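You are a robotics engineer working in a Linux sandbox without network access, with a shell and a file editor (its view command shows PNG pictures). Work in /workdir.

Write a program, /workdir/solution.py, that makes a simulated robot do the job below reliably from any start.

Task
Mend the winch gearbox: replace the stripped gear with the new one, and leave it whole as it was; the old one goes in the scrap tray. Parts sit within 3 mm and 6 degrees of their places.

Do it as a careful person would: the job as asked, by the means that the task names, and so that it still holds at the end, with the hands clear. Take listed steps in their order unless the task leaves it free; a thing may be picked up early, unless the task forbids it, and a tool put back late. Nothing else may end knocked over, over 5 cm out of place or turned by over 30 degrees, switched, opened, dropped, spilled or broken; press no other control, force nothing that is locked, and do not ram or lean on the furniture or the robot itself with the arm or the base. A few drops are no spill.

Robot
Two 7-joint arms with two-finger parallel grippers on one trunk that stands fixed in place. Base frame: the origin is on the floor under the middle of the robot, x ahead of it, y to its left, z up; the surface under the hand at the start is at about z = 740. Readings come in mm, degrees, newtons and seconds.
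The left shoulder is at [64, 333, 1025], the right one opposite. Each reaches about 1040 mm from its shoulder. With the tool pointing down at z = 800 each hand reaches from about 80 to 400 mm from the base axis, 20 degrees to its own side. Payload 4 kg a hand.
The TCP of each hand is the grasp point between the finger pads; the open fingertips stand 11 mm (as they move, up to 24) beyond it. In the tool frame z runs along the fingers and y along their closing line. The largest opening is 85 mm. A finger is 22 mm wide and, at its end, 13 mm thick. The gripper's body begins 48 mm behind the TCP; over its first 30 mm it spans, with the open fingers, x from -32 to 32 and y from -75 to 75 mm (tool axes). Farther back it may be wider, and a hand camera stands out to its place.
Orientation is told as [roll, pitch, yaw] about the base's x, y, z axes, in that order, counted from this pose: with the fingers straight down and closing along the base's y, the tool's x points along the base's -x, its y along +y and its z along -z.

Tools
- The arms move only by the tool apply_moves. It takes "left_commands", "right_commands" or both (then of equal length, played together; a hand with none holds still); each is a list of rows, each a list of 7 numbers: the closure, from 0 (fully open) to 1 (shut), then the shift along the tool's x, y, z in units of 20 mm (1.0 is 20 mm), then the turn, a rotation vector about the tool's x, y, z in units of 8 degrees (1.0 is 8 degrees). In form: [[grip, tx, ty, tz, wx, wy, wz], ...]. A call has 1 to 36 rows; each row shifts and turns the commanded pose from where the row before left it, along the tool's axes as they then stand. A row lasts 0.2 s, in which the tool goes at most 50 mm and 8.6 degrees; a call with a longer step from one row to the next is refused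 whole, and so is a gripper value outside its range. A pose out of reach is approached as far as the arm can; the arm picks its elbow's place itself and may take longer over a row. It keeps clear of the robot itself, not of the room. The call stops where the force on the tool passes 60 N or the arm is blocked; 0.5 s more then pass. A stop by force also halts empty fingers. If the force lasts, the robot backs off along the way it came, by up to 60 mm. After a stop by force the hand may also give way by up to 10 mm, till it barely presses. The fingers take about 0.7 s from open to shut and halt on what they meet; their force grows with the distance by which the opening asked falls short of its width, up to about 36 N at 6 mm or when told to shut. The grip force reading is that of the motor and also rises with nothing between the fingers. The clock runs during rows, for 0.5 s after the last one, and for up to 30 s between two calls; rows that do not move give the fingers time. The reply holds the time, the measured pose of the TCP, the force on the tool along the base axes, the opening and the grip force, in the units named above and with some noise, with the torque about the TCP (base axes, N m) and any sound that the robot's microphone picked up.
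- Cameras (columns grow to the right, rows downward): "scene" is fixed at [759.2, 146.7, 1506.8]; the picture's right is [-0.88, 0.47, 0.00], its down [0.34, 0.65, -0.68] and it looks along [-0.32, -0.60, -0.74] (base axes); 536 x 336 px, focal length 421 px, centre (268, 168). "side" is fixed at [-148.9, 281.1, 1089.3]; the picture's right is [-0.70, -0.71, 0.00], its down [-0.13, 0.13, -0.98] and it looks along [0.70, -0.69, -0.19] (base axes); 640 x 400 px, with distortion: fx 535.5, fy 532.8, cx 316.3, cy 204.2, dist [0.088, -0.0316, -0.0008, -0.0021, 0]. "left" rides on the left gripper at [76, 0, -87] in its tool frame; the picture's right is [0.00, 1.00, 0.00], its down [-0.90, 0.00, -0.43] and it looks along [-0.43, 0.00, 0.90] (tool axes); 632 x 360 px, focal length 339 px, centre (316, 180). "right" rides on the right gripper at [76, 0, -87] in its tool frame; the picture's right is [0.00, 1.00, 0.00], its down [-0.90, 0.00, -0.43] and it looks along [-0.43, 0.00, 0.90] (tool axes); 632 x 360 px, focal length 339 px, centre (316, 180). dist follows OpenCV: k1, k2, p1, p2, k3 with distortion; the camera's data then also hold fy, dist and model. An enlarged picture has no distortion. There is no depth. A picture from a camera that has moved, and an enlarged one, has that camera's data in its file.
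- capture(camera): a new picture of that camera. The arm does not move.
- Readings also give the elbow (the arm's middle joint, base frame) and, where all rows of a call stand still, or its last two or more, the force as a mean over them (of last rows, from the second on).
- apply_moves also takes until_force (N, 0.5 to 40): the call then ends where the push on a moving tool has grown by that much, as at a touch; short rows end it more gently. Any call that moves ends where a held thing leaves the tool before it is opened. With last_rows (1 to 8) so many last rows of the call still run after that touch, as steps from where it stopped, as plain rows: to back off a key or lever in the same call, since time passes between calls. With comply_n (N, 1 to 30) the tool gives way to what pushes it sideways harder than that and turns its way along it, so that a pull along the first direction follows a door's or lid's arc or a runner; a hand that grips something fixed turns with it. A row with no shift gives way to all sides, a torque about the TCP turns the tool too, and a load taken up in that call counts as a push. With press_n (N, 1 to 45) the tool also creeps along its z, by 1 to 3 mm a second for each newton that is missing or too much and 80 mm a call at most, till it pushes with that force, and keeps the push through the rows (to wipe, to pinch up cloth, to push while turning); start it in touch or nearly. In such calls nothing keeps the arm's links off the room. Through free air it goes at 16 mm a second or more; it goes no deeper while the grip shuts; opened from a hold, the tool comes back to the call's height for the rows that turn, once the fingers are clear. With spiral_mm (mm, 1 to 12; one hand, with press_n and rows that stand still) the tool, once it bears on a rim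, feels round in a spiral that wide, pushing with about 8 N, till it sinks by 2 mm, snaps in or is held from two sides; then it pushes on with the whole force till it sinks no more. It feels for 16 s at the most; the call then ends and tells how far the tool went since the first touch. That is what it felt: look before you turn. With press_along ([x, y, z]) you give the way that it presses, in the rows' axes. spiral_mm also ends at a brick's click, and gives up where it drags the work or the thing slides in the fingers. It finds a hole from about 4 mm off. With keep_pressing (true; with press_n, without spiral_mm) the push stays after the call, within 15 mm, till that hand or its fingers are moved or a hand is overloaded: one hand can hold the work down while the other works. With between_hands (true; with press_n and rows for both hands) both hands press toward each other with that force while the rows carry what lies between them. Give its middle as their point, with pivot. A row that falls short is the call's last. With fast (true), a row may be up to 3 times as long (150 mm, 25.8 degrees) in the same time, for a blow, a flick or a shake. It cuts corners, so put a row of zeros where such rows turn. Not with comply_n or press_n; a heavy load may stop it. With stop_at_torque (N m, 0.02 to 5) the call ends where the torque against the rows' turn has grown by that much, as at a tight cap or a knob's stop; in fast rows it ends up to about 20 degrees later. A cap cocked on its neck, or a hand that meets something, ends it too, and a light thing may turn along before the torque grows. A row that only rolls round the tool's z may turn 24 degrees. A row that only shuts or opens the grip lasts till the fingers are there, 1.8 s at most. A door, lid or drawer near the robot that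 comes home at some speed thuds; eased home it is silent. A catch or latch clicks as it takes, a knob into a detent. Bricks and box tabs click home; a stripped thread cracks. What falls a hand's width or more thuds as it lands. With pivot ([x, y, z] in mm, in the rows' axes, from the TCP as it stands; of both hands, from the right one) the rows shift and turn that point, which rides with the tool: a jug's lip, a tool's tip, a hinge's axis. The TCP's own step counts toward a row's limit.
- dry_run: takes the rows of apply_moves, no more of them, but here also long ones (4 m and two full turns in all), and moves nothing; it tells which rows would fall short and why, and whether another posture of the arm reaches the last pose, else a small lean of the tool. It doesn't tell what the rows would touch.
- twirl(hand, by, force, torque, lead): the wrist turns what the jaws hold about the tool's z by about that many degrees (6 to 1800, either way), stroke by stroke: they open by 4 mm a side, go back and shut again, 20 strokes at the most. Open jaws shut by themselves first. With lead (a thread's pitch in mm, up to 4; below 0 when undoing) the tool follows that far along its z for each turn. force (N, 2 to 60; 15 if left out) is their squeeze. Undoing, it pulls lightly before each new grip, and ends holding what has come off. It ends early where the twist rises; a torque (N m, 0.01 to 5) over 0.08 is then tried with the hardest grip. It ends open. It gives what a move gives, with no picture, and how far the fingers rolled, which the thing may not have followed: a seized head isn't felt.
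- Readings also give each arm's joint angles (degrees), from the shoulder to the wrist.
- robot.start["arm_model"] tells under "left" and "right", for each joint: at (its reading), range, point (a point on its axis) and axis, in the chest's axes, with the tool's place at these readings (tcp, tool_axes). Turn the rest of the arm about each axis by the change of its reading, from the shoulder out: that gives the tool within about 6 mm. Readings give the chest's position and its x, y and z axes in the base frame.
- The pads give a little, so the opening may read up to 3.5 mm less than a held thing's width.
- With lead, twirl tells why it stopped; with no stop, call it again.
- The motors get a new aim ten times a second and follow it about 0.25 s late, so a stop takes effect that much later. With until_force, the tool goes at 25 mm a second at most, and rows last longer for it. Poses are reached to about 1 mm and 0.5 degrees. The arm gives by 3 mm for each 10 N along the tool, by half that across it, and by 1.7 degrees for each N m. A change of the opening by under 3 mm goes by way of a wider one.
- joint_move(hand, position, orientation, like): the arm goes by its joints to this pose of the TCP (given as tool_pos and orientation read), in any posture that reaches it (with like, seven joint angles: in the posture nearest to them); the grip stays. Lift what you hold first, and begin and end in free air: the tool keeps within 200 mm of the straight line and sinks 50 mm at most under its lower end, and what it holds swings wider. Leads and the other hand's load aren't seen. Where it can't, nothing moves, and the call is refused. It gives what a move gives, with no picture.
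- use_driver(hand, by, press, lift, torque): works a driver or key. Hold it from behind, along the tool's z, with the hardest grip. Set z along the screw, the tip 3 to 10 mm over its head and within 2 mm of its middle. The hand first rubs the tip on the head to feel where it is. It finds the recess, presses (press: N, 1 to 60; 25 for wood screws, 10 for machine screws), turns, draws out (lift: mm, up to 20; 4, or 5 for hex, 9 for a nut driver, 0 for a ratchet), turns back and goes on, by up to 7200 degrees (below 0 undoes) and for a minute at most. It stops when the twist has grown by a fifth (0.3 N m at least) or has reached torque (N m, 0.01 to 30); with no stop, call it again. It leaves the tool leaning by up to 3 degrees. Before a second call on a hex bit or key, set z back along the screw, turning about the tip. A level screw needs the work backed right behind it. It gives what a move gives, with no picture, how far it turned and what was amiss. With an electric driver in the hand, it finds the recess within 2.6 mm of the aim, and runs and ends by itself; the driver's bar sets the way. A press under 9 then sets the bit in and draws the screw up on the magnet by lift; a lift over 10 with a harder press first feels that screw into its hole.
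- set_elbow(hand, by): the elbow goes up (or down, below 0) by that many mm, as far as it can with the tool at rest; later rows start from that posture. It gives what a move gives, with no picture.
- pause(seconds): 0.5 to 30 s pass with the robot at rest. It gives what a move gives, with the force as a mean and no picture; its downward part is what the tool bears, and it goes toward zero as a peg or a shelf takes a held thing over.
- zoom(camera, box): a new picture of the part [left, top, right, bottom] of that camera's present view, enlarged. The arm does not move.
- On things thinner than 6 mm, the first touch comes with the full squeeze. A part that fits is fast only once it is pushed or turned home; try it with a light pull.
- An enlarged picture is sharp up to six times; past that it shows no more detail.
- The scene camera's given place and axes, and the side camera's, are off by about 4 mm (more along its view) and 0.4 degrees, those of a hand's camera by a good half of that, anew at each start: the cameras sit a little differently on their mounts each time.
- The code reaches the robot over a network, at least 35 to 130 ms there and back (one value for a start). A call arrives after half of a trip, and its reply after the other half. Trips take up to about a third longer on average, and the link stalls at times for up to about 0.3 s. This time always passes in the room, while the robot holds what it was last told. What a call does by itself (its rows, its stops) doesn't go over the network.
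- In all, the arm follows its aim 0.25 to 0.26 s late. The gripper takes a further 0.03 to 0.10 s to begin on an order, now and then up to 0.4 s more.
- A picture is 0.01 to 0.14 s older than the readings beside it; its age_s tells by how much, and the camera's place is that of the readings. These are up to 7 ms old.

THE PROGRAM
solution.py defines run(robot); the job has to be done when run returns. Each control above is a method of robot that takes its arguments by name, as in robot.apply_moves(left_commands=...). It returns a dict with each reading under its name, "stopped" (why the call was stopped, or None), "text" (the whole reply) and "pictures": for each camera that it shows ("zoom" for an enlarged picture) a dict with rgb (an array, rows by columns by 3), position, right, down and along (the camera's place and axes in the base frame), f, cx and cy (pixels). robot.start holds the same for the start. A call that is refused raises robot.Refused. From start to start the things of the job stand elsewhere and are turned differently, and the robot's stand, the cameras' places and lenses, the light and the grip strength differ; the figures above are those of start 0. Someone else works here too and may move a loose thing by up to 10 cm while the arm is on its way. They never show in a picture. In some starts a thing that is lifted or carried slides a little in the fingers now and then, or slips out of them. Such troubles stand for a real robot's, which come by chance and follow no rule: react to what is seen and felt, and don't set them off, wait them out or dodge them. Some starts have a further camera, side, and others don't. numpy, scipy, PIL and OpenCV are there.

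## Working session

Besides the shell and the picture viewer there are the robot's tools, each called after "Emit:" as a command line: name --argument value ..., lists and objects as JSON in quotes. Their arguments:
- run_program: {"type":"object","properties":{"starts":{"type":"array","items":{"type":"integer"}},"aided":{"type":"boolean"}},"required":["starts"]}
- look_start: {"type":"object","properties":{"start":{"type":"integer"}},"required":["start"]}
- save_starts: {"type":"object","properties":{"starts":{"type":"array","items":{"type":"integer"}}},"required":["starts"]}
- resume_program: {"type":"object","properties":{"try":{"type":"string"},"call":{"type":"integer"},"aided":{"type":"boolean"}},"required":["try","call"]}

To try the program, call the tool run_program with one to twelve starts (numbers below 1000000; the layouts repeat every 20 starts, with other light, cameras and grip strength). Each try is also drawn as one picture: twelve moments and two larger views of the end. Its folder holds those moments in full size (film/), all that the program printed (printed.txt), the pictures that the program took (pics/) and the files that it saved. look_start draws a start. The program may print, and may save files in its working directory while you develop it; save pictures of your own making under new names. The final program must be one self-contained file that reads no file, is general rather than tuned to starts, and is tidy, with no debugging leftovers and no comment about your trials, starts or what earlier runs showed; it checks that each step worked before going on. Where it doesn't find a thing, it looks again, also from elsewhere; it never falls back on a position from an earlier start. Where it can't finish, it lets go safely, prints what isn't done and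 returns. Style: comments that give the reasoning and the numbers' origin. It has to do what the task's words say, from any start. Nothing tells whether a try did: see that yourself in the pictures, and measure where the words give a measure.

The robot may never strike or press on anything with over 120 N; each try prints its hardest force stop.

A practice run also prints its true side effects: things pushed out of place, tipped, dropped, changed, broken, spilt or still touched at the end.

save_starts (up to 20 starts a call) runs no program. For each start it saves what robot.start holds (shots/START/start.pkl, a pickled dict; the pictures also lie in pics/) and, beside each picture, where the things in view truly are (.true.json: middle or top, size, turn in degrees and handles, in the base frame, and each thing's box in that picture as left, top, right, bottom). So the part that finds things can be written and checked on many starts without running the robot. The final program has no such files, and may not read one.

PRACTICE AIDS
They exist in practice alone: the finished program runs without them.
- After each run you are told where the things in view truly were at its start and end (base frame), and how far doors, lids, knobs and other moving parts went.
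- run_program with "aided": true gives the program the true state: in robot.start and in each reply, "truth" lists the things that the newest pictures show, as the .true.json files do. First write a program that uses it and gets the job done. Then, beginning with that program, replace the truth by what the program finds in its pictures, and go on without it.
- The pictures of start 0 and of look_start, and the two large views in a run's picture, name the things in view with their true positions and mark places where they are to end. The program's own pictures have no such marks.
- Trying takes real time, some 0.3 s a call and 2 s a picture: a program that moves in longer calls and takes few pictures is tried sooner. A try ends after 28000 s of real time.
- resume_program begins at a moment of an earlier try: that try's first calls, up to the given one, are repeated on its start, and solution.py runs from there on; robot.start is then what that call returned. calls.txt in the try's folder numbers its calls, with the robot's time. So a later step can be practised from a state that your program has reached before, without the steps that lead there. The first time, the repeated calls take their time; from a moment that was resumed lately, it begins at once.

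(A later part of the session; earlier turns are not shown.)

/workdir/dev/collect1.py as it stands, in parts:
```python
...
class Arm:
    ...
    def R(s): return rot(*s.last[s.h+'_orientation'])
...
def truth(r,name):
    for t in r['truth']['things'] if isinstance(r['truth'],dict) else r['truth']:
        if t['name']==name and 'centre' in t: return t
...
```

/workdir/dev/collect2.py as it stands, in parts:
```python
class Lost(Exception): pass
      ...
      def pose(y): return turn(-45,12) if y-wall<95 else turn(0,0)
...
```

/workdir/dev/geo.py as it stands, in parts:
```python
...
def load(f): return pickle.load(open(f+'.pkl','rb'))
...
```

View /tmp/m1.png

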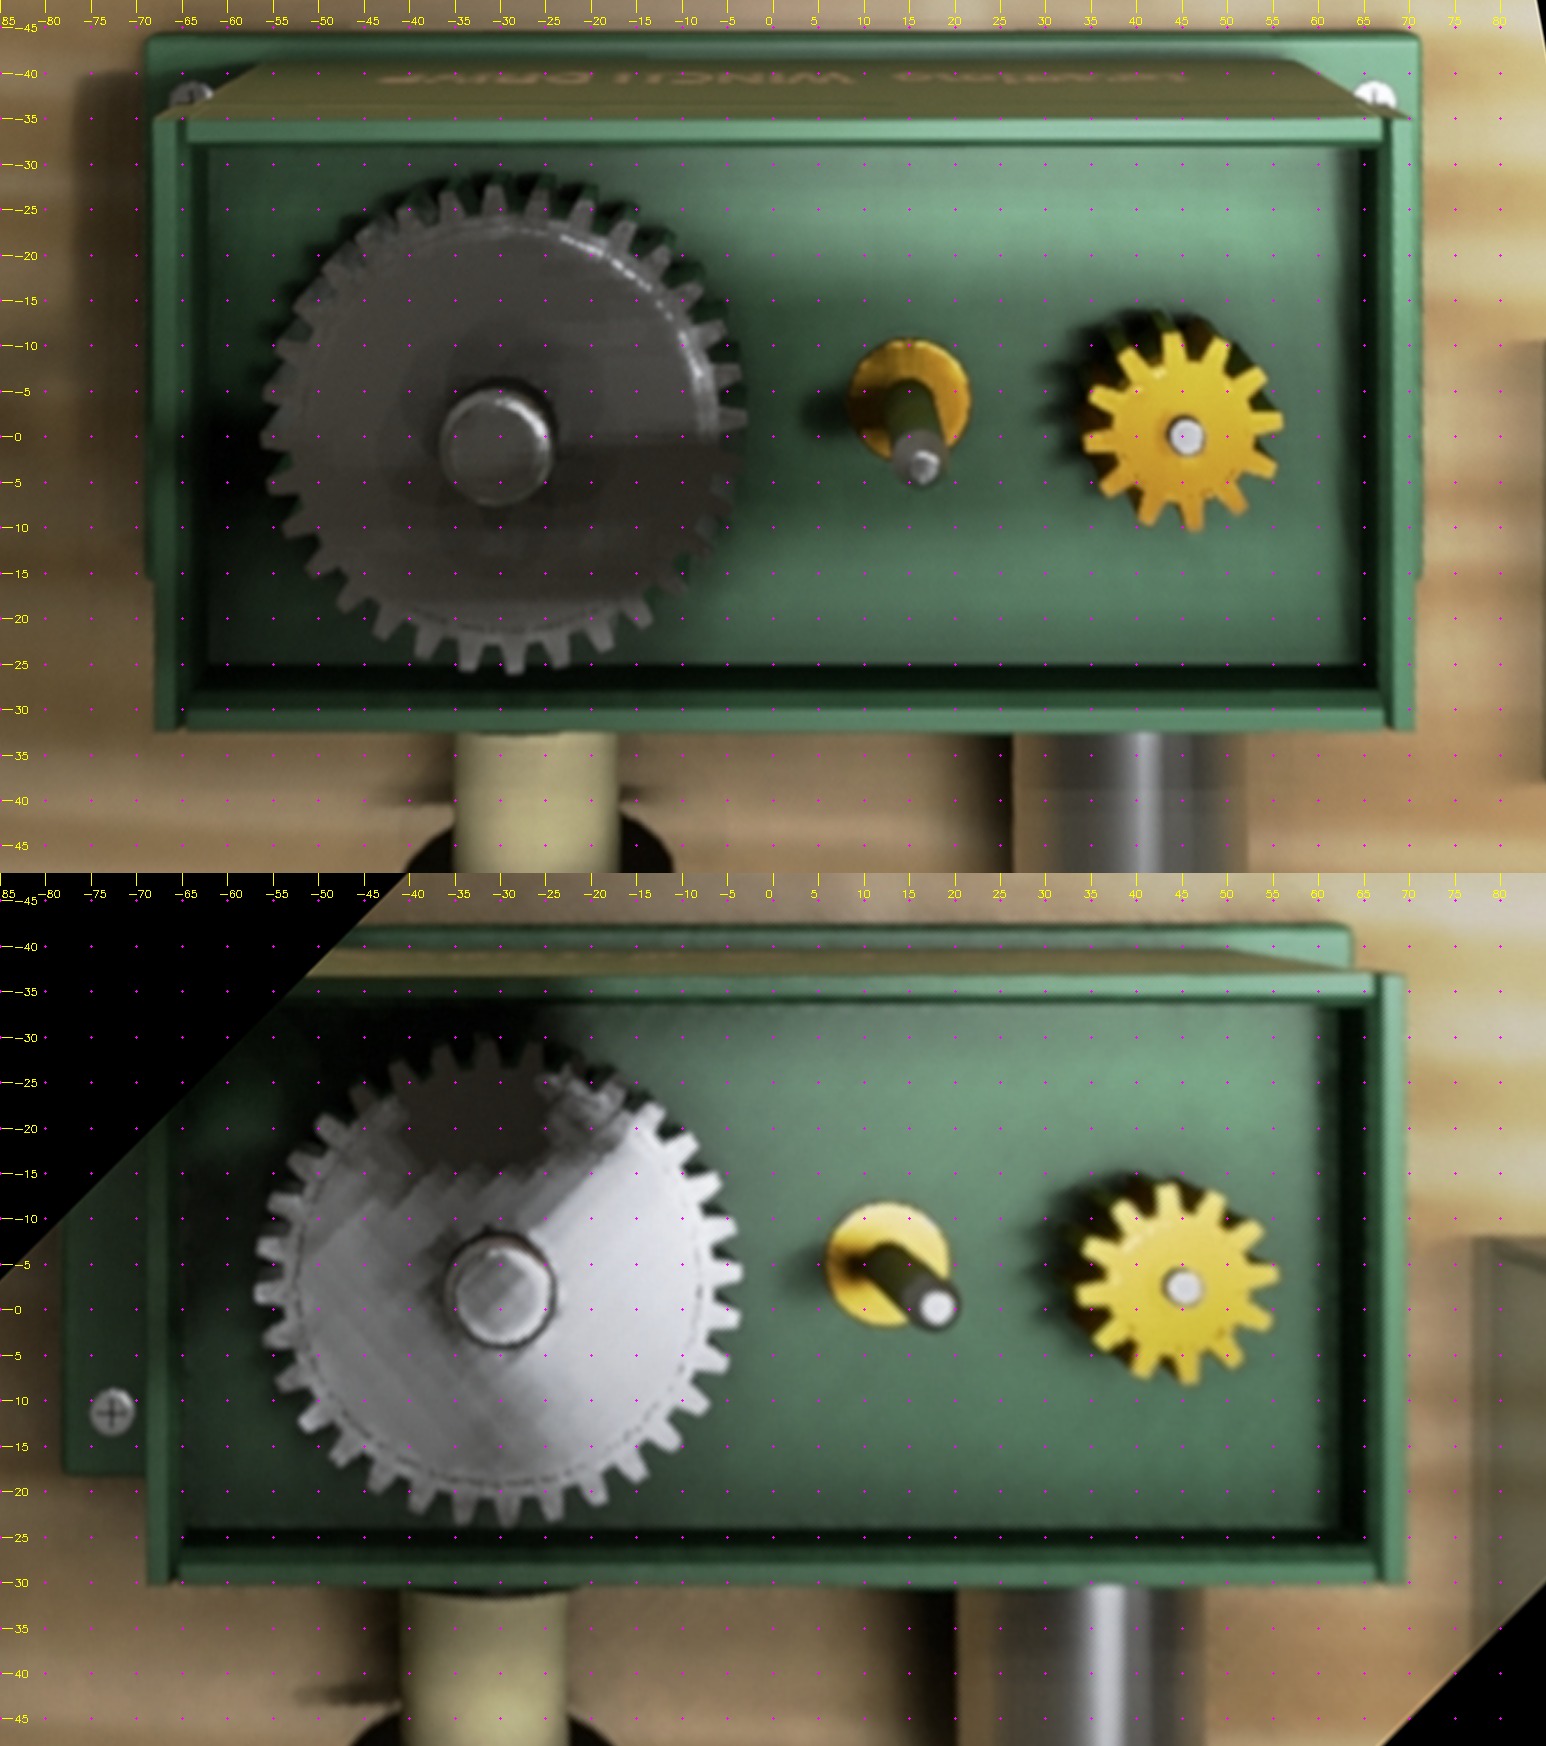

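```bash
cd /workdir; cat > dev/core.py <<'E'
import cv2
import numpy as np
from scipy.ndimage import gaussian_filter1d
from scipy.spatial.transform import Rotation

UP = np.array([0.0, 0.0, 1.0])


def rotation(vector):
    """The matrix of a rotation vector given in degrees."""
    return cv2.Rodrigues(np.radians(np.asarray(vector, float)))[0]


def unit(v):
    return v / np.linalg.norm(v, axis=-1, keepdims=True)


class Pose:
    """A rigid placement: origin t (mm) and axes R (columns). `a @ b` places b, a pose or points."""

    def __init__(self, t=(0, 0, 0), R=None):
        self.t = np.array(t, float)
        self.R = np.eye(3) if R is None else R

    def __matmul__(self, other):
        if isinstance(other, Pose):
            return Pose(self @ other.t, self.R @ other.R)
        return np.asarray(other, float) @ self.R.T + self.t

    @property
    def inv(self):
        return Pose(-self.R.T @ self.t, self.R.T)

    @property
    def yaw(self):
        """How far the y axis is turned about the vertical, in degrees."""
        return np.degrees(np.arctan2(-self.R[0, 1], self.R[1, 1]))

    @property
    def tilt(self):
        return np.degrees(np.arccos(np.clip(self.R[2, 2], -1, 1)))

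    def moved(self, shift=(0, 0, 0), turn=(0, 0, 0)):
        """Shifted along and turned about its own axes."""
        return self @ Pose(shift, rotation(turn))

    def shifted(self, shift):
        """Shifted along the outer axes."""
        return Pose(self.t + shift, self.R)


class View:
    """A picture of the hand camera with the hand's state. `mount` corrects the camera's stated place."""

    def __init__(self, picture, tool, gap, mount):
        self.rgb = picture["rgb"].astype(np.float32)
        self.f, self.centre = picture["f"], np.array([picture["cx"], picture["cy"]]) - 0.5
        axes = np.column_stack([picture[k] for k in ("right", "down", "along")])
        self.stated = Pose(picture["position"], Rotation.from_matrix(axes).as_matrix())
        self.camera = self.stated @ mount
        self.tool = tool
        self.clear = np.ones(self.rgb.shape[:2], np.uint8)
        for side in (-1, 1):
            for corners in finger_hulls(gap):
                self.hide(tool @ (corners * [1, side, 1]), self.clear)

    def project(self, points, camera=None):
        p = (camera or self.camera).inv @ points
        return self.f * p[..., :2] / np.maximum(p[..., 2:], 1.0) + self.centre

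    def hide(self, corners, mask):
        hull = cv2.convexHull(np.clip(self.project(corners), -1e4, 1e4).round().astype(np.int32))
        cv2.fillConvexPoly(mask, hull, 0)

    def sample(self, image, uv):
        flat = np.asarray(uv, np.float32).reshape(len(uv), -1, 2)
        out = cv2.remap(image, flat, None, cv2.INTER_LINEAR)
        return out.reshape(uv.shape[:-1] + image.shape[2:])


def fingertip(gap):
    return np.interp(gap, [17, 32, 53, 85], [24.3, 23.3, 20.3, 11])


def finger_hulls(gap):
    tip, y = fingertip(gap), gap / 2
    section = lambda x, y0, y1, z: [[sx * x, yy, z] for sx in (-1, 1) for yy in (y0, y1)]
    return [np.array(section(12, y - 1, y + 10, tip + 0.5) + section(13, y - 1, y + 19, tip - 38)),
            np.array(section(14, y - 1, y + 20, tip - 30) + section(20, y - 1, y + 45, tip - 55)
                     + section(20, y - 1, 80, -48))]


def find_edges(view, uv, normal, reach):
    """For each point the offset (px) along its normal to the likeliest edge, and its strength 0..1."""
    steps = np.arange(-reach - 2, reach + 2.1, 0.5)
    along = normal[:, ::-1] * [1, -1]
    grid = (uv[:, None, None] + steps[None, :, None, None] * normal[:, None, None]
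            + np.array([-1.0, 0.0, 1.0])[None, None, :, None] * along[:, None, None])
    patch = view.sample(view.rgb, grid)
    patch = patch / (patch.mean(axis=(1, 2, 3), keepdims=True) + 12)
    across = 2 * gaussian_filter1d(patch.mean(2), 1.5, axis=1, order=1, mode="nearest")
    lengthwise = gaussian_filter1d(patch[:, :, 2] - patch[:, :, 0], 1.5, axis=1, mode="nearest") / 2
    slope = np.sqrt((across ** 2).mean(2))
    net = np.sqrt(np.maximum(slope ** 2 - (lengthwise ** 2).mean(2), 0))
    strength = net ** 2 / (net ** 2 + 0.03 ** 2)
    peak = np.zeros(slope.shape, bool)
    peak[:, 4:-4] = (slope[:, 4:-4] >= slope[:, 3:-5]) & (slope[:, 4:-4] > slope[:, 5:-3])
    merit = peak * strength * net ** 0.3 * np.exp(-(steps / reach) ** 2)
    i, k = np.arange(len(uv)), np.clip(merit.argmax(1), 1, len(steps) - 2)
    a, b, c = slope[i, k - 1], slope[i, k], slope[i, k + 1]
    offset = steps[k] + 0.5 * np.clip((c - a) / (2 * (2 * b - a - c) + 1e-9), -1, 1)
    return offset, strength[i, k] * (merit[i, k] > 0)


def lines(ends, spacing=3.0):
    """Edge samples [point, tangent] on straight edges, kept off the corners."""
    out = []
    for a, b in np.asarray(ends, float):
        n = max(2, int(np.linalg.norm(b - a) / spacing))
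        s = (np.arange(n)[:, None] + 1) / (n + 1)
        out.append(np.stack([a + s * (b - a), np.tile(unit(b - a), (n, 1))], 1))
    return np.concatenate(out)


def circle(radius, z, n=36):
    a = np.arange(n) * 2 * np.pi / n
    c, s, o = np.cos(a), np.sin(a), np.zeros(n)
    return np.stack([np.stack([radius * c, radius * s, o + z], 1), np.stack([-s, c, o], 1)], 1)


def rectangle(hx, hy, z):
    c = np.array([[-hx, -hy, z], [-hx, hy, z], [hx, hy, z], [hx, -hy, z]], float)
    return np.stack([c, np.roll(c, -1, 0)], 1)


def teeth(count, root, tip, foot, head, z=0.0):
    flank = unit(np.array([tip - root, head - foot, 0]))
    half = np.pi / count
    one = [[[tip, 0, z], [0, 1, 0]], [[root * np.cos(half), root * np.sin(half), z], [-np.sin(half), np.cos(half), 0]]]
    for side in (-1, 1):
        for s in (0.35, 0.7):
            one.append([[root + s * (tip - root), side * (foot + s * (head - foot)), z], flank * [1, side, 1]])
    return np.concatenate([np.array(one) @ rotation(UP * 360 * k / count).T for k in range(count)])


def rectify(view, plane, half, step):
    """The picture as it falls on a plane: rows along the plane's x, columns along its y."""
    x, y = (np.arange(-round(h / step), round(h / step) + 1) * step for h in half)
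    local = np.stack([*np.meshgrid(x, y, indexing="ij"), np.zeros((len(x), len(y)))], -1)
    uv = view.project(plane @ local)
    return view.sample(view.rgb, uv), view.sample(view.clear, uv) > 0, local


def find_ring(view, plane, half, count, root, tip, step=0.5):
    """Where on the plane a ring of `count` teeth lies: its pose (x through a tooth) and how clear it is."""
    image, seen, local = rectify(view, plane, np.add(half, tip + 2), step)
    level = np.log(image + 12)
    weight = seen.astype(np.float32)[..., None]
    blur = lambda a, mm: cv2.GaussianBlur(a, (0, 0), mm / step).reshape(a.shape)
    detail = (level - blur(level * weight, 1.5) / (blur(weight, 1.5) + 1e-3)) * weight
    detail /= np.sqrt(blur((detail ** 2).mean(2, keepdims=True), 2.0) + 0.03 ** 2)
    r = np.arange(-round((tip + 1) / step), round((tip + 1) / step) + 1) * step
    z = r[:, None] + 1j * r[None, :]
    band = np.exp(-((np.abs(z) - (root + tip) / 2) / (0.45 * (tip - root))) ** 4)
    kernel = band * np.exp(1j * count * np.angle(z)) / band.sum()
    reply = cv2.filter2D(detail, -1, kernel.real) + 1j * cv2.filter2D(detail, -1, kernel.imag)
    size = np.sqrt((np.abs(reply) ** 2).mean(2)) * (np.abs(local[..., :2]) <= half).all(-1)
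    at = np.unravel_index(size.argmax(), size.shape)
    return plane.moved(local[at], UP * np.degrees(np.angle(reply[at].sum())) / count), size[at], reply[at]
E
cat > dev/ds.py <<'E'
import sys,pickle,glob,os
sys.path.insert(0,'/workdir/dev')
from core import *
def loadv(f,mount=None):
    p=pickle.load(open(f+'.pkl','rb'))
    v=View(p,Pose(*p['tool']),p['gap'],mount or Pose()); v.truth=p.get('truth'); v.name=f; return v
def draw(v,pts,col=(0,255,0),im=None,sc=2,gain=1.0):
    if im is None:
        im=np.clip(255*(v.rgb[:,:,::-1]/255)**(1/gain),0,255).astype(np.uint8).copy()
        im=cv2.resize(im,None,fx=sc,fy=sc,interpolation=cv2.INTER_CUBIC)
        cs,_=cv2.findContours(cv2.resize(1-v.clear,None,fx=sc,fy=sc),cv2.RETR_LIST,cv2.CHAIN_APPROX_SIMPLE); cv2.drawContours(im,cs,-1,(255,0,0),1)
    if len(pts):
      for u in (v.project(pts)+0.5)*sc-0.5:
        if np.abs(u).max()<5000: cv2.circle(im,tuple((u*16).round().astype(int)),20,col,-1,cv2.LINE_AA,4)
    return im
def mont(ims,cols,out='/tmp/m1.png'):
    ims=list(ims)
    while len(ims)%cols: ims.append(ims[0]*0)
    cv2.imwrite(out,np.vstack([np.hstack(ims[i:i+cols]) for i in range(0,len(ims),cols)]))
E
cat > /tmp/t.py <<'E'
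import sys; sys.path.insert(0,'/workdir/dev')
from ds import *
import time
for d in sorted(glob.glob('runs/011*'))+sorted(glob.glob('runs/008*')):
    for n in ['svA','svB','cb0','cb1','cb2','cb3']:
        v=loadv(d+'/'+n); G=np.array(v.truth['gearbox cover']['centre'])*[1,1,0]+[0,0,787]
        t=time.time()
        a,sa,ra=find_ring(v,Pose(G+[0,-30,0]),(30,30),32,23.7,26.75)
        b,sb,rb=find_ring(v,Pose(G+[0,44,0]),(8,8),12,7.8,10.85)
        print(d[-8:],n,np.round(a.t-G,1)[:2],'%.1f %.2f'%(a.yaw,sa),np.round(b.t-G,1)[:2],'%.1f %.2f'%(b.yaw,sb),'%.2f'%(time.time()-t))
E
python /tmp/t.py | awk 'NR<=42'
```

```text
start102 svA [  0. -32.] 2.6 0.54 [ 1.5 41. ] 7.8 0.53 0.13
start102 svB [  0. -32.] 2.1 0.51 [ 0.  40.5] 6.4 0.67 0.09
start102 cb0 [  0.  -31.5] 2.3 0.40 [ 0.5 42. ] 6.7 0.61 0.08
start102 cb1 [  0.  -30.5] 2.4 0.52 [ 0.5 42.5] 6.3 0.64 0.08
start102 cb2 [  0.5 -32.5] 2.4 0.49 [ 1. 41.] 6.7 0.65 0.10
start102 cb3 [ -0.5 -31.5] 2.4 0.48 [ 0.5 41.5] 7.4 0.43 0.08
start103 svA [  2.  -32.5] 2.7 0.50 [ 3. 40.] 7.7 0.44 0.09
start103 svB [  2.  -32.5] 2.0 0.51 [ 2. 40.] 6.7 0.69 0.10
start103 cb0 [  1.5 -31.5] 2.3 0.39 [ 2. 41.] 6.9 0.59 0.09
start103 cb1 [  1.  -31.5] 2.4 0.49 [ 1.5 41. ] 6.6 0.61 0.08
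start103 cb2 [  1.  -31.5] 2.5 0.47 [ 1.5 41. ] 6.6 0.69 0.09
start103 cb3 [  1.5 -31.5] 2.5 0.47 [ 2. 41.] 7.6 0.42 0.08
start104 svA [  0. -28.] 2.5 0.37 [ 1.5 44. ] 7.5 0.36 0.10
start104 svB [  0.  -27.5] 2.4 0.54 [ 0.5 44.5] 6.7 0.71 0.10
start104 cb0 [  0. -28.] 2.5 0.44 [ 0.5 44.5] 6.8 0.68 0.08
start104 cb1 [  0.5 -28. ] 2.4 0.51 [ 1. 44.] 6.5 0.73 0.09
start104 cb2 [ -0.5 -28. ] 2.3 0.52 [ 0.  44.5] 6.7 0.75 0.09
start104 cb3 [  0.5 -28. ] 2.5 0.53 [ 1.5 44.5] 7.7 0.49 0.08
start105 svA [  3. -29.] 2.9 0.36 [ 4.5 43.5] 7.5 0.31 0.08
start105 svB [  3.5 -29. ] 2.7 0.51 [ 4. 43.] 6.8 0.72 0.08
start105 cb0 [  3.  -29.5] 2.6 0.42 [ 3.5 43. ] 7.1 0.67 0.08
start105 cb1 [  2.5 -31. ] 2.3 0.50 [ 2.5 41.5] 6.7 0.70 0.09
start105 cb2 [  2.5 -27.5] 2.6 0.50 [ 3. 45.] 6.8 0.77 0.08
start105 cb3 [  3.5 -29.5] 2.8 0.55 [ 4.5 43.5] 7.9 0.45 0.08
start106 svA [  8.5 -29.5] 2.6 0.39 [ 1. 42.] 11.4 0.25 0.08
start106 svB [  4.5 -31. ] 2.7 0.51 [ 5.5 42. ] 6.9 0.69 0.08
start106 cb0 [  4.  -30.5] 2.3 0.45 [ 4.5 44. ] 6.7 0.73 0.08
start106 cb1 [  4.5 -32.5] 2.3 0.57 [ 4.5 41.5] 6.4 0.71 0.08
start106 cb2 [  2.5 -29. ] 2.5 0.62 [ 3. 46.] 6.6 0.78 0.08
start106 cb3 [  4.5 -30.5] 2.6 0.60 [ 5.5 44.5] 7.7 0.47 0.08
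start107 svA [ -0.5 -26.5] 2.6 0.25 [ 1.  45.5] 7.8 0.25 0.09
start107 svB [  2.  -25.5] 2.5 0.44 [ 2.5 46. ] 7.4 0.61 0.09
start107 cb0 [  1.5 -26.5] 2.5 0.33 [ 2.  44.5] 6.8 0.67 0.08
start107 cb1 [  3. -27.] 2.6 0.38 [ 3.5 43.5] 6.6 0.69 0.09
start107 cb2 [  0. -27.] 2.5 0.41 [ 0. 45.] 6.7 0.74 0.08
start107 cb3 [  2.  -26.5] 3.0 0.41 [ 3.  44.5] 7.3 0.46 0.08
start108 svA [ -3.  -27.5] 2.8 0.42 [-1.  44.5] 7.6 0.41 0.09
start108 svB [ -1.  -27.5] 2.2 0.50 [-0.5 44.5] 6.8 0.70 0.08
start108 cb0 [ -1.  -27.5] 2.4 0.39 [-0.5 44.5] 6.5 0.64 0.08
start108 cb1 [  0.  -27.5] 2.4 0.47 [ 0.5 44. ] 6.5 0.66 0.09
start108 cb2 [ -2. -28.] 2.4 0.49 [-1.5 44.5] 6.6 0.74 0.08
start108 cb3 [ -0.5 -28. ] 2.6 0.45 [ 0.5 44.5] 7.4 0.48 0.09
```

```bash
cd /workdir; cat > dev/bundle.py <<'E'
import sys; sys.path.insert(0,'/workdir/dev')
from ds import *
from scipy.optimize import least_squares
from scipy.sparse import lil_matrix
D=dict(yb=-29.0,yp=43.0,zb=787,zp=787,tb=26.4,rb=23.3,fb=1.5,hb=.95,tp=10.85,rp=7.8,fp=1.25,hp=.9,rx=33.7,ry=69,zr=786,ix=31.2,iy=66.5,
       hx=6,hy=18,hz=822,cx=29,cy=64,cz=808,ys=14,zs=798,rs=1.5,zw=779,rw=6.5,xb=0,xp=0,xs=0,gz=787,gt=19.3,gr=16.5,gf=1.4,gh=.9,hr=9,hzz=801,br=3.2)
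names=list(D); d0=np.array([D[k] for k in names],float)
def ls(ends,n): 
    out=[]
    for a,b in ends:
        s=(np.arange(n)[:,None]+1)/(n+1); out.append(np.stack([a+s*(b-a),np.tile(unit(b-a),(n,1))],1))
    return np.concatenate(out)
def put(E,pose): return np.stack([pose@E[:,0],E[:,1]@pose.R.T],1)
def model(d,kind,ph):
    d=dict(zip(names,d)); out={}
    out['big']=put(teeth(32,d['rb'],d['tb'],d['fb'],d['hb']),Pose([d['xb'],d['yb'],d['zb']],rotation(UP*ph[0])))
    out['pin']=put(teeth(12,d['rp'],d['tp'],d['fp'],d['hp']),Pose([d['xp'],d['yp'],d['zp']],rotation(UP*ph[1])))
    if kind=='cb':
        out['handle']=ls(rectangle(d['hx'],d['hy'],d['hz']),8)
        out['cover']=ls(rectangle(d['cx'],d['cy'],d['cz']),15)
    else:
        out['rimin']=ls(rectangle(d['ix'],d['iy'],d['zr']),15)
    out['rim']=ls(rectangle(d['rx'],d['ry'],d['zr']),20)
    if kind=='eb':
        out['washer']=put(circle(d['rw'],d['zw'],24),Pose([d['xs'],d['ys'],0]))
        out['tip']=put(circle(d['rs'],d['zs'],12),Pose([d['xs'],d['ys'],0]))
    if kind=='ob':
        out['old']=put(teeth(24,d['gr'],d['gt'],d['gf'],d['gh']),Pose([d['xs'],d['ys'],d['gz']],rotation(UP*ph[2])))
        out['hub']=put(np.concatenate([circle(d['hr'],d['hzz'],30),circle(d['br'],d['hzz'],16)]),Pose([d['xs'],d['ys'],0]))
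    return out
sets=[]
for dd in sorted(glob.glob('runs/008*'))+sorted(glob.glob('runs/011*')):
    vs=[]
    for k in ['cb','ob','eb']:
        for i in range(4):
            if os.path.exists(f'{dd}/{k}{i}.pkl'): v=loadv(f'{dd}/{k}{i}'); v.kind=k; vs.append(v)
    if os.path.exists(f'{dd}/old_pre.pkl') and '011' in dd: v=loadv(f'{dd}/old_pre'); v.kind='ob'; vs.append(v)
    G=np.array(vs[0].truth['gearbox cover']['centre'])*[1,1,0]
    # initial mount from ring centres
    obs=[]
    for v in vs:
        a,_,_=find_ring(v,Pose(G+[0,-29,787]),(8,8),32,23.4,26.4,0.33); b,_,_=find_ring(v,Pose(G+[0,43,787]),(8,8),12,7.8,10.85,0.33)
        c,_,_=find_ring(v,Pose(G+[0,14,787]),(8,8),24,16.5,19.3,0.33)
        v.ph=np.array([a.yaw,b.yaw,c.yaw]); obs.append(v.project(np.array([a.t,b.t])))
    f=lambda m: np.concatenate([(v.project(G+np.array([[0,-29,787],[0,43,787]]),v.stated.moved(m[:3],m[3:]))-o).ravel() for v,o in zip(vs,obs)]+[m[:3]/2,m[3:]/.25])
    m=least_squares(f,np.zeros(6)).x
    sets.append(dict(name=dd,vs=vs,G=G,m=m))
# unknowns: dims, per set mount 6 + box xy 2, per view phases 3
def unpack(x,si):
    o=len(names)+sum(8+3*len(s['vs']) for s in sets[:si]); return o
x=np.concatenate([d0]+[np.concatenate([s['m'],[0,0]]+[v.ph for v in s['vs']]) for s in sets]); x0=x.copy()
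sig=np.concatenate([np.ones(len(names))*2]+[np.concatenate([[3,3,3,.3,.3,.3],[.3,.3]]+[[3,3,3]]*len(s['vs'])) for s in sets])
def pts(x,si,vi,o):
    s=sets[si]; v=s['vs'][vi]
    M=model(x[:len(names)],v.kind,x[o+8+3*vi:o+11+3*vi]); E=np.concatenate(list(M.values()))
    cam=v.stated.moved(x[o:o+3],x[o+3:o+6]); P=E[:,0]+s['G']+[x[o+6],x[o+7],0]
    return v.project(P,cam),v.project(P+0.1*E[:,1],cam),np.concatenate([[k]*len(e) for k,e in M.items()]),P,cam
for reach in [5,4,3,2,2,1.5,1.5]:
    H=np.diag(1/sig**2); g=(x-x0)/sig**2; stat={}
    for si,s in enumerate(sets):
        o=unpack(x,si)
        for vi,v in enumerate(s['vs']):
            uv,u2,lab,P,cam=pts(x,si,vi,o); t=unit(u2-uv); n=t[:,::-1]*[1,-1]
            off,w=find_edges(v,uv,n,reach); ok=v.sample(v.clear,uv)>0; w=w*ok/(1+(off/max(.5,reach/4))**2)*0.3
            idx=list(range(len(names)))+list(range(o,o+8))+list(range(o+8+3*vi,o+11+3*vi))
            J=[]
            for j in idx:
                y=x.copy(); y[j]+=1e-3; J.append(((pts(y,si,vi,o)[0]-uv)*n).sum(1)/1e-3)
            J=np.array(J).T
            H[np.ix_(idx,idx)]+=J.T@(J*w[:,None]); g[idx]-=J.T@(w*off)
            for k in set(lab): stat.setdefault(k,[]).append((w[lab==k].sum()/0.3/max(1,ok[lab==k].sum())))
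            v.P=P; v.camera=cam
    x=x-np.linalg.solve(H,g)
    print(reach,{str(k):round(float(np.mean(a)),2) for k,a in stat.items()})
print({k:round(float(a),2) for k,a in zip(names,x)})
for si,s in enumerate(sets):
    o=unpack(x,si); print(s['name'],np.round(x[o:o+8],2))
pickle.dump({s['name']:x[unpack(x,si):][:6] for si,s in enumerate(sets)},open('dev/mounts.pkl','wb'))
mont([draw(v,v.P,gain=1.5) for v in [sets[0]['vs'][i] for i in (0,1,4,7,8,10)]],2)
E
time python dev/bundle.py
```

```text
5 {'big': 0.4, 'rim': 0.25, 'cover': 0.19, 'pin': 0.49, 'handle': 0.38, 'hub': 0.42, 'old': 0.18, 'rimin': 0.43, 'washer': 0.47, 'tip': 0.37}
4 {'big': 0.49, 'rim': 0.25, 'cover': 0.18, 'pin': 0.54, 'handle': 0.34, 'hub': 0.48, 'old': 0.15, 'rimin': 0.38, 'washer': 0.46, 'tip': 0.4}
3 {'big': 0.51, 'rim': 0.25, 'cover': 0.16, 'pin': 0.55, 'handle': 0.29, 'hub': 0.5, 'old': 0.11, 'rimin': 0.33, 'washer': 0.44, 'tip': 0.41}
2 {'big': 0.48, 'rim': 0.23, 'cover': 0.13, 'pin': 0.51, 'handle': 0.23, 'hub': 0.47, 'old': 0.08, 'rimin': 0.29, 'washer': 0.41, 'tip': 0.37}
2 {'big': 0.52, 'rim': 0.26, 'cover': 0.14, 'pin': 0.56, 'handle': 0.23, 'hub': 0.53, 'old': 0.08, 'rimin': 0.35, 'washer': 0.45, 'tip': 0.44}
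1.5 {'big': 0.55, 'rim': 0.29, 'cover': 0.17, 'pin': 0.58, 'handle': 0.24, 'hub': 0.56, 'old': 0.09, 'rimin': 0.39, 'washer': 0.48, 'tip': 0.52}
1.5 {'big': 0.56, 'rim': 0.3, 'cover': 0.2, 'pin': 0.6, 'handle': 0.25, 'hub': 0.58, 'old': 0.11, 'rimin': 0.42, 'washer': 0.5, 'tip': 0.56}
{'yb': -29.43, 'yp': 42.87, 'zb': 787.11, 'zp': 788.11, 'tb': 25.95, 'rb': 22.96, 'fb': 1.39, 'hb': 0.77, 'tp': 10.51, 'rp': 7.52, 'fp': 1.23, 'hp': 0.83, 'rx': 32.86, 'ry': 69.26, 'zr': 785.97, 'ix': 30.63, 'iy': 67.24, 'hx': 5.71, 'hy': 17.7, 'hz': 823.04, 'cx': 29.03, 'cy': 63.75, 'cz': 806.69, 'ys': 14.39, 'zs': 797.56, 'rs': 1.52, 'zw': 779.02, 'rw': 6.82, 'xb': -0.06, 'xp': -0.1, 'xs': -0.08, 'gz': 787.72, 'gt': 18.37, 'gr': 17.53, 'gf': 1.99, 'gh': 1.29, 'hr': 8.91, 'hzz': 800.84, 'br': 3.31}
runs/008_start0 [-1.25  0.31  5.32  0.11 -0.24  0.02 -1.1  -1.39]
runs/008_start1 [ 0.93  1.8  -2.31 -0.1  -0.    0.    1.08 -1.58]
runs/008_start14 [ 0.18  0.39  0.69 -0.2   0.41  0.12  1.29 -1.61]
runs/011_start102 [-0.28 -0.77  2.24 -0.37  0.42 -0.03  0.75 -0.35]
runs/011_start103 [ 1.26 -0.05 -0.33  0.18  0.13 -0.05  0.5  -0.53]
runs/011_start104 [-1.    0.26 -0.61  0.08  0.04 -0.07  0.11  0.4 ]
runs/011_start105 [ 0.21 -1.4  -1.29  0.18  0.04  0.08  0.74  0.19]
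runs/011_start106 [ 0.06 -2.78  4.03  0.09 -0.12 -0.1   1.11 -0.61]
runs/011_start107 [-2.84 -0.76 -4.03 -0.15  0.1   0.07  1.23 -0.2 ]
runs/011_start108 [-0.57 -0.5  -0.75 -0.2  -0.19 -0.08 -0.54  0.34]
runs/011_start109 [ 0.52 -1.42 -0.18 -0.56 -0.07  0.07 -0.07 -0.47]
runs/011_start110 [ 0.65  1.78  1.82  0.11  0.34  0.04 -0.19  0.08]
runs/011_start111 [ 1.15  1.01 -1.14 -0.14  0.12  0.03 -0.47  0.02]
runs/011_start112 [ 1.21  1.67  0.55  0.93  0.06 -0.17  0.64 -0.05]
runs/011_start113 [ 1.05  0.62 -1.59  0.02 -0.08 -0.14 -1.23 -0.61]
real	3m19.387s
user	4m22.557s
sys	0m2.222s
```

```bash
cd /workdir; cat > /tmp/t.py <<'E'
import sys; sys.path.insert(0,'/workdir/dev')
from ds import *
v=loadv('runs/008_start0/done0'); G=np.array([538,-442,787.])
for nm,c,r in [('big',-29,(23,26)),('mid',14,(16.5,19.3)),('pin',43,(7.6,10.6))]:
    print(nm,[(n,round(float(find_ring(v,Pose(G+[0,c,0]),(3,3),n,*r,0.25)[1]),2)) for n in (range(28,38) if nm=='big' else range(20,30) if nm=='mid' else range(10,15))])
v=loadv('runs/008_start0/ob0')
print([(n,round(float(find_ring(v,Pose(G+[0,14,0]),(3,3),n,16.5,19.3,0.25)[1]),2)) for n in range(20,30)])
E
python /tmp/t.py
```

```text
big [(28, 0.14), (29, 0.22), (30, 0.31), (31, 0.36), (32, 0.46), (33, 0.33), (34, 0.19), (35, 0.13), (36, 0.1), (37, 0.1)]
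mid [(20, 0.11), (21, 0.21), (22, 0.32), (23, 0.37), (24, 0.35), (25, 0.26), (26, 0.16), (27, 0.12), (28, 0.09), (29, 0.07)]
pin [(10, 0.27), (11, 0.4), (12, 0.56), (13, 0.45), (14, 0.26)]
[(20, 0.12), (21, 0.15), (22, 0.18), (23, 0.21), (24, 0.23), (25, 0.21), (26, 0.14), (27, 0.12), (28, 0.1), (29, 0.08)]
```

View /tmp/m1.png

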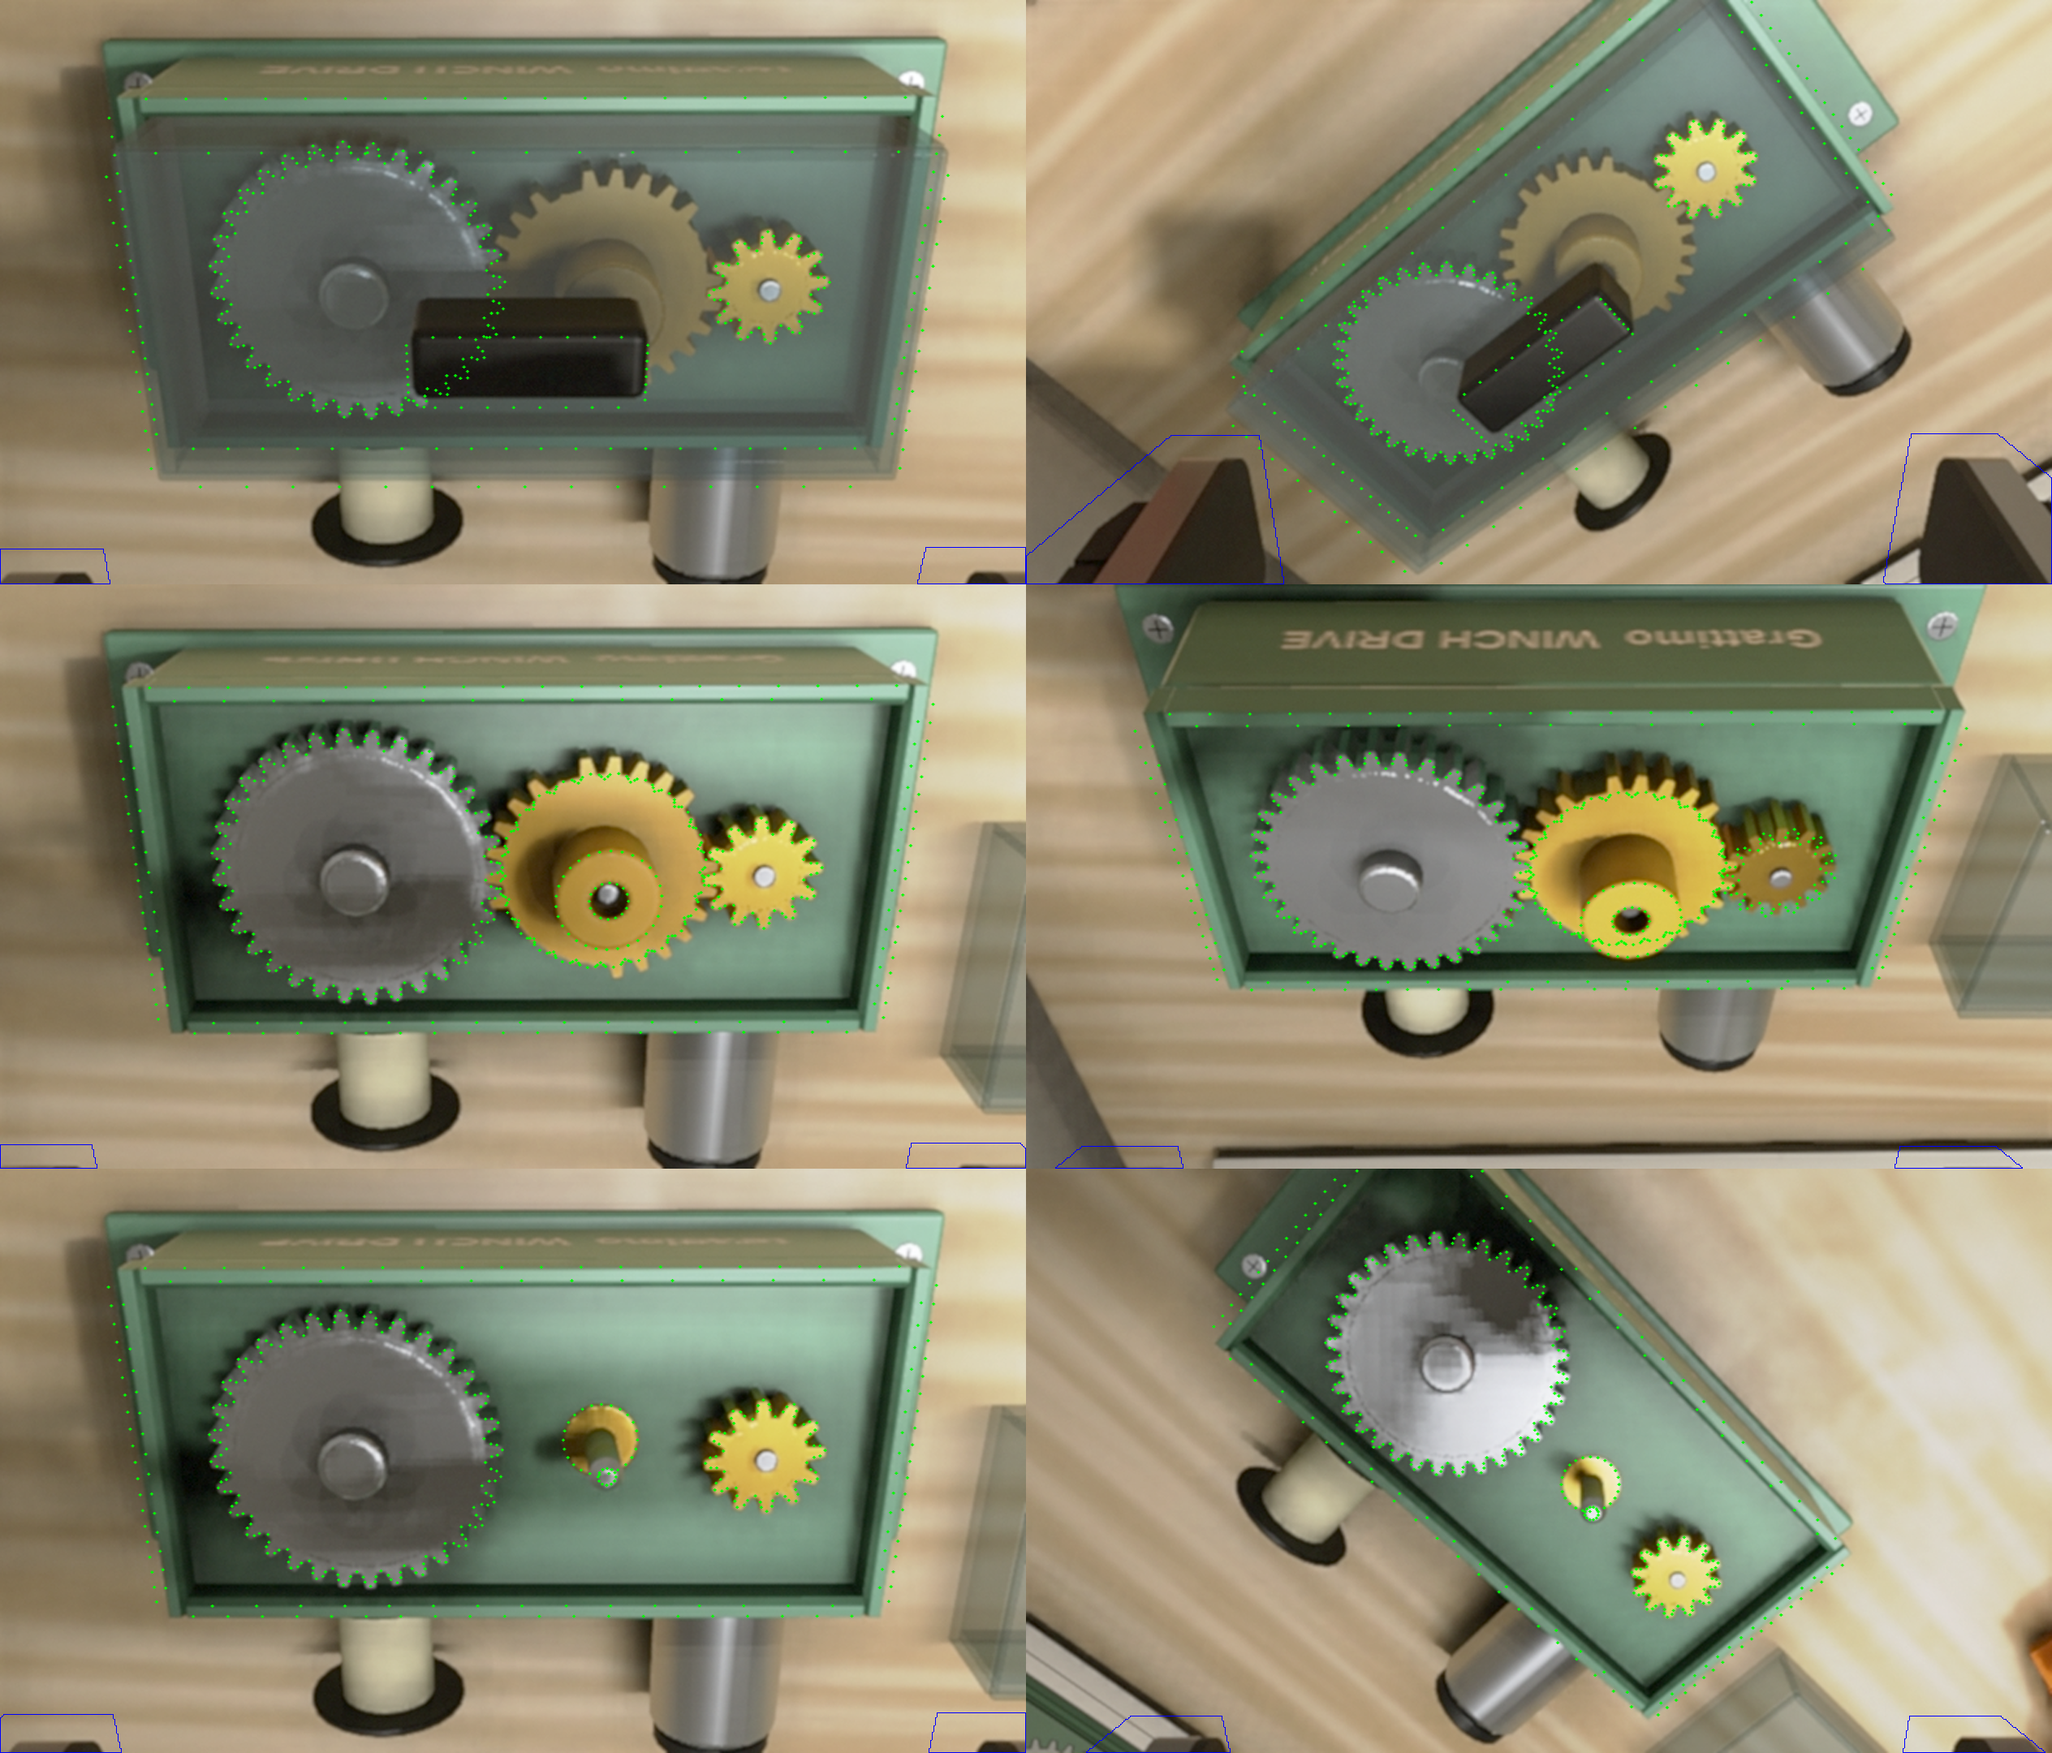

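```bash
cd /workdir; cat > /tmp/t.py <<'E'
import sys; sys.path.insert(0,'/workdir/dev')
from ds import *
M=pickle.load(open('dev/mounts.pkl','rb')); m=M['runs/011_start104']; mt=Pose().moved(m[:3],m[3:])
def gridim(v,plane,half,step=0.1,g=1.4):
    im,_,_=rectify(v,plane,half,step); im=np.ascontiguousarray(np.clip(255*(im[:,:,::-1]/255)**(1/g),0,255).astype(np.uint8))
    for x in range(-int(half[0]/5)*5,int(half[0])+1,5):
        r=int(round((x+half[0])/step)); cv2.putText(im,str(x),(4,r+4),0,.35,(0,255,255),1)
        for y in range(-int(half[1]/5)*5,int(half[1])+1,5):
            c=int(round((y+half[1])/step)); cv2.circle(im,(c,r),1,(255,0,255),-1)
            if x==0: cv2.putText(im,str(y),(c-8,14),0,.35,(0,255,255),1)
    return im
v=loadv('runs/011_start104/done0',mt); G=np.array([538.1,-491.6,787.])
for r in [(16.5,19.3),(17.5,20.5),(18,21),(18.5,21.5)]:
    print(r,[(n,round(float(find_ring(v,Pose(G+[0,14,0]),(3,3),n,*r,0.25)[1]),2)) for n in range(22,30)])
a=gridim(v,Pose(G),(42,80))
v=loadv('runs/011_start104/park1',mt); P=np.array(v.truth['gearbox cover']['centre'])*[1,1,0]+[0,0,770]
b=gridim(v,Pose(P),(42,80))
mont([a,b],1)
E
python /tmp/t.py
```

```text
(16.5, 19.3) [(22, 0.28), (23, 0.37), (24, 0.39), (25, 0.36), (26, 0.33), (27, 0.13), (28, 0.1), (29, 0.09)]
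(17.5, 20.5) [(22, 0.14), (23, 0.24), (24, 0.37), (25, 0.47), (26, 0.7), (27, 0.34), (28, 0.19), (29, 0.12)]
(18, 21) [(22, 0.11), (23, 0.17), (24, 0.29), (25, 0.45), (26, 0.79), (27, 0.43), (28, 0.27), (29, 0.16)]
(18.5, 21.5) [(22, 0.09), (23, 0.13), (24, 0.21), (25, 0.37), (26, 0.75), (27, 0.49), (28, 0.35), (29, 0.22)]
```

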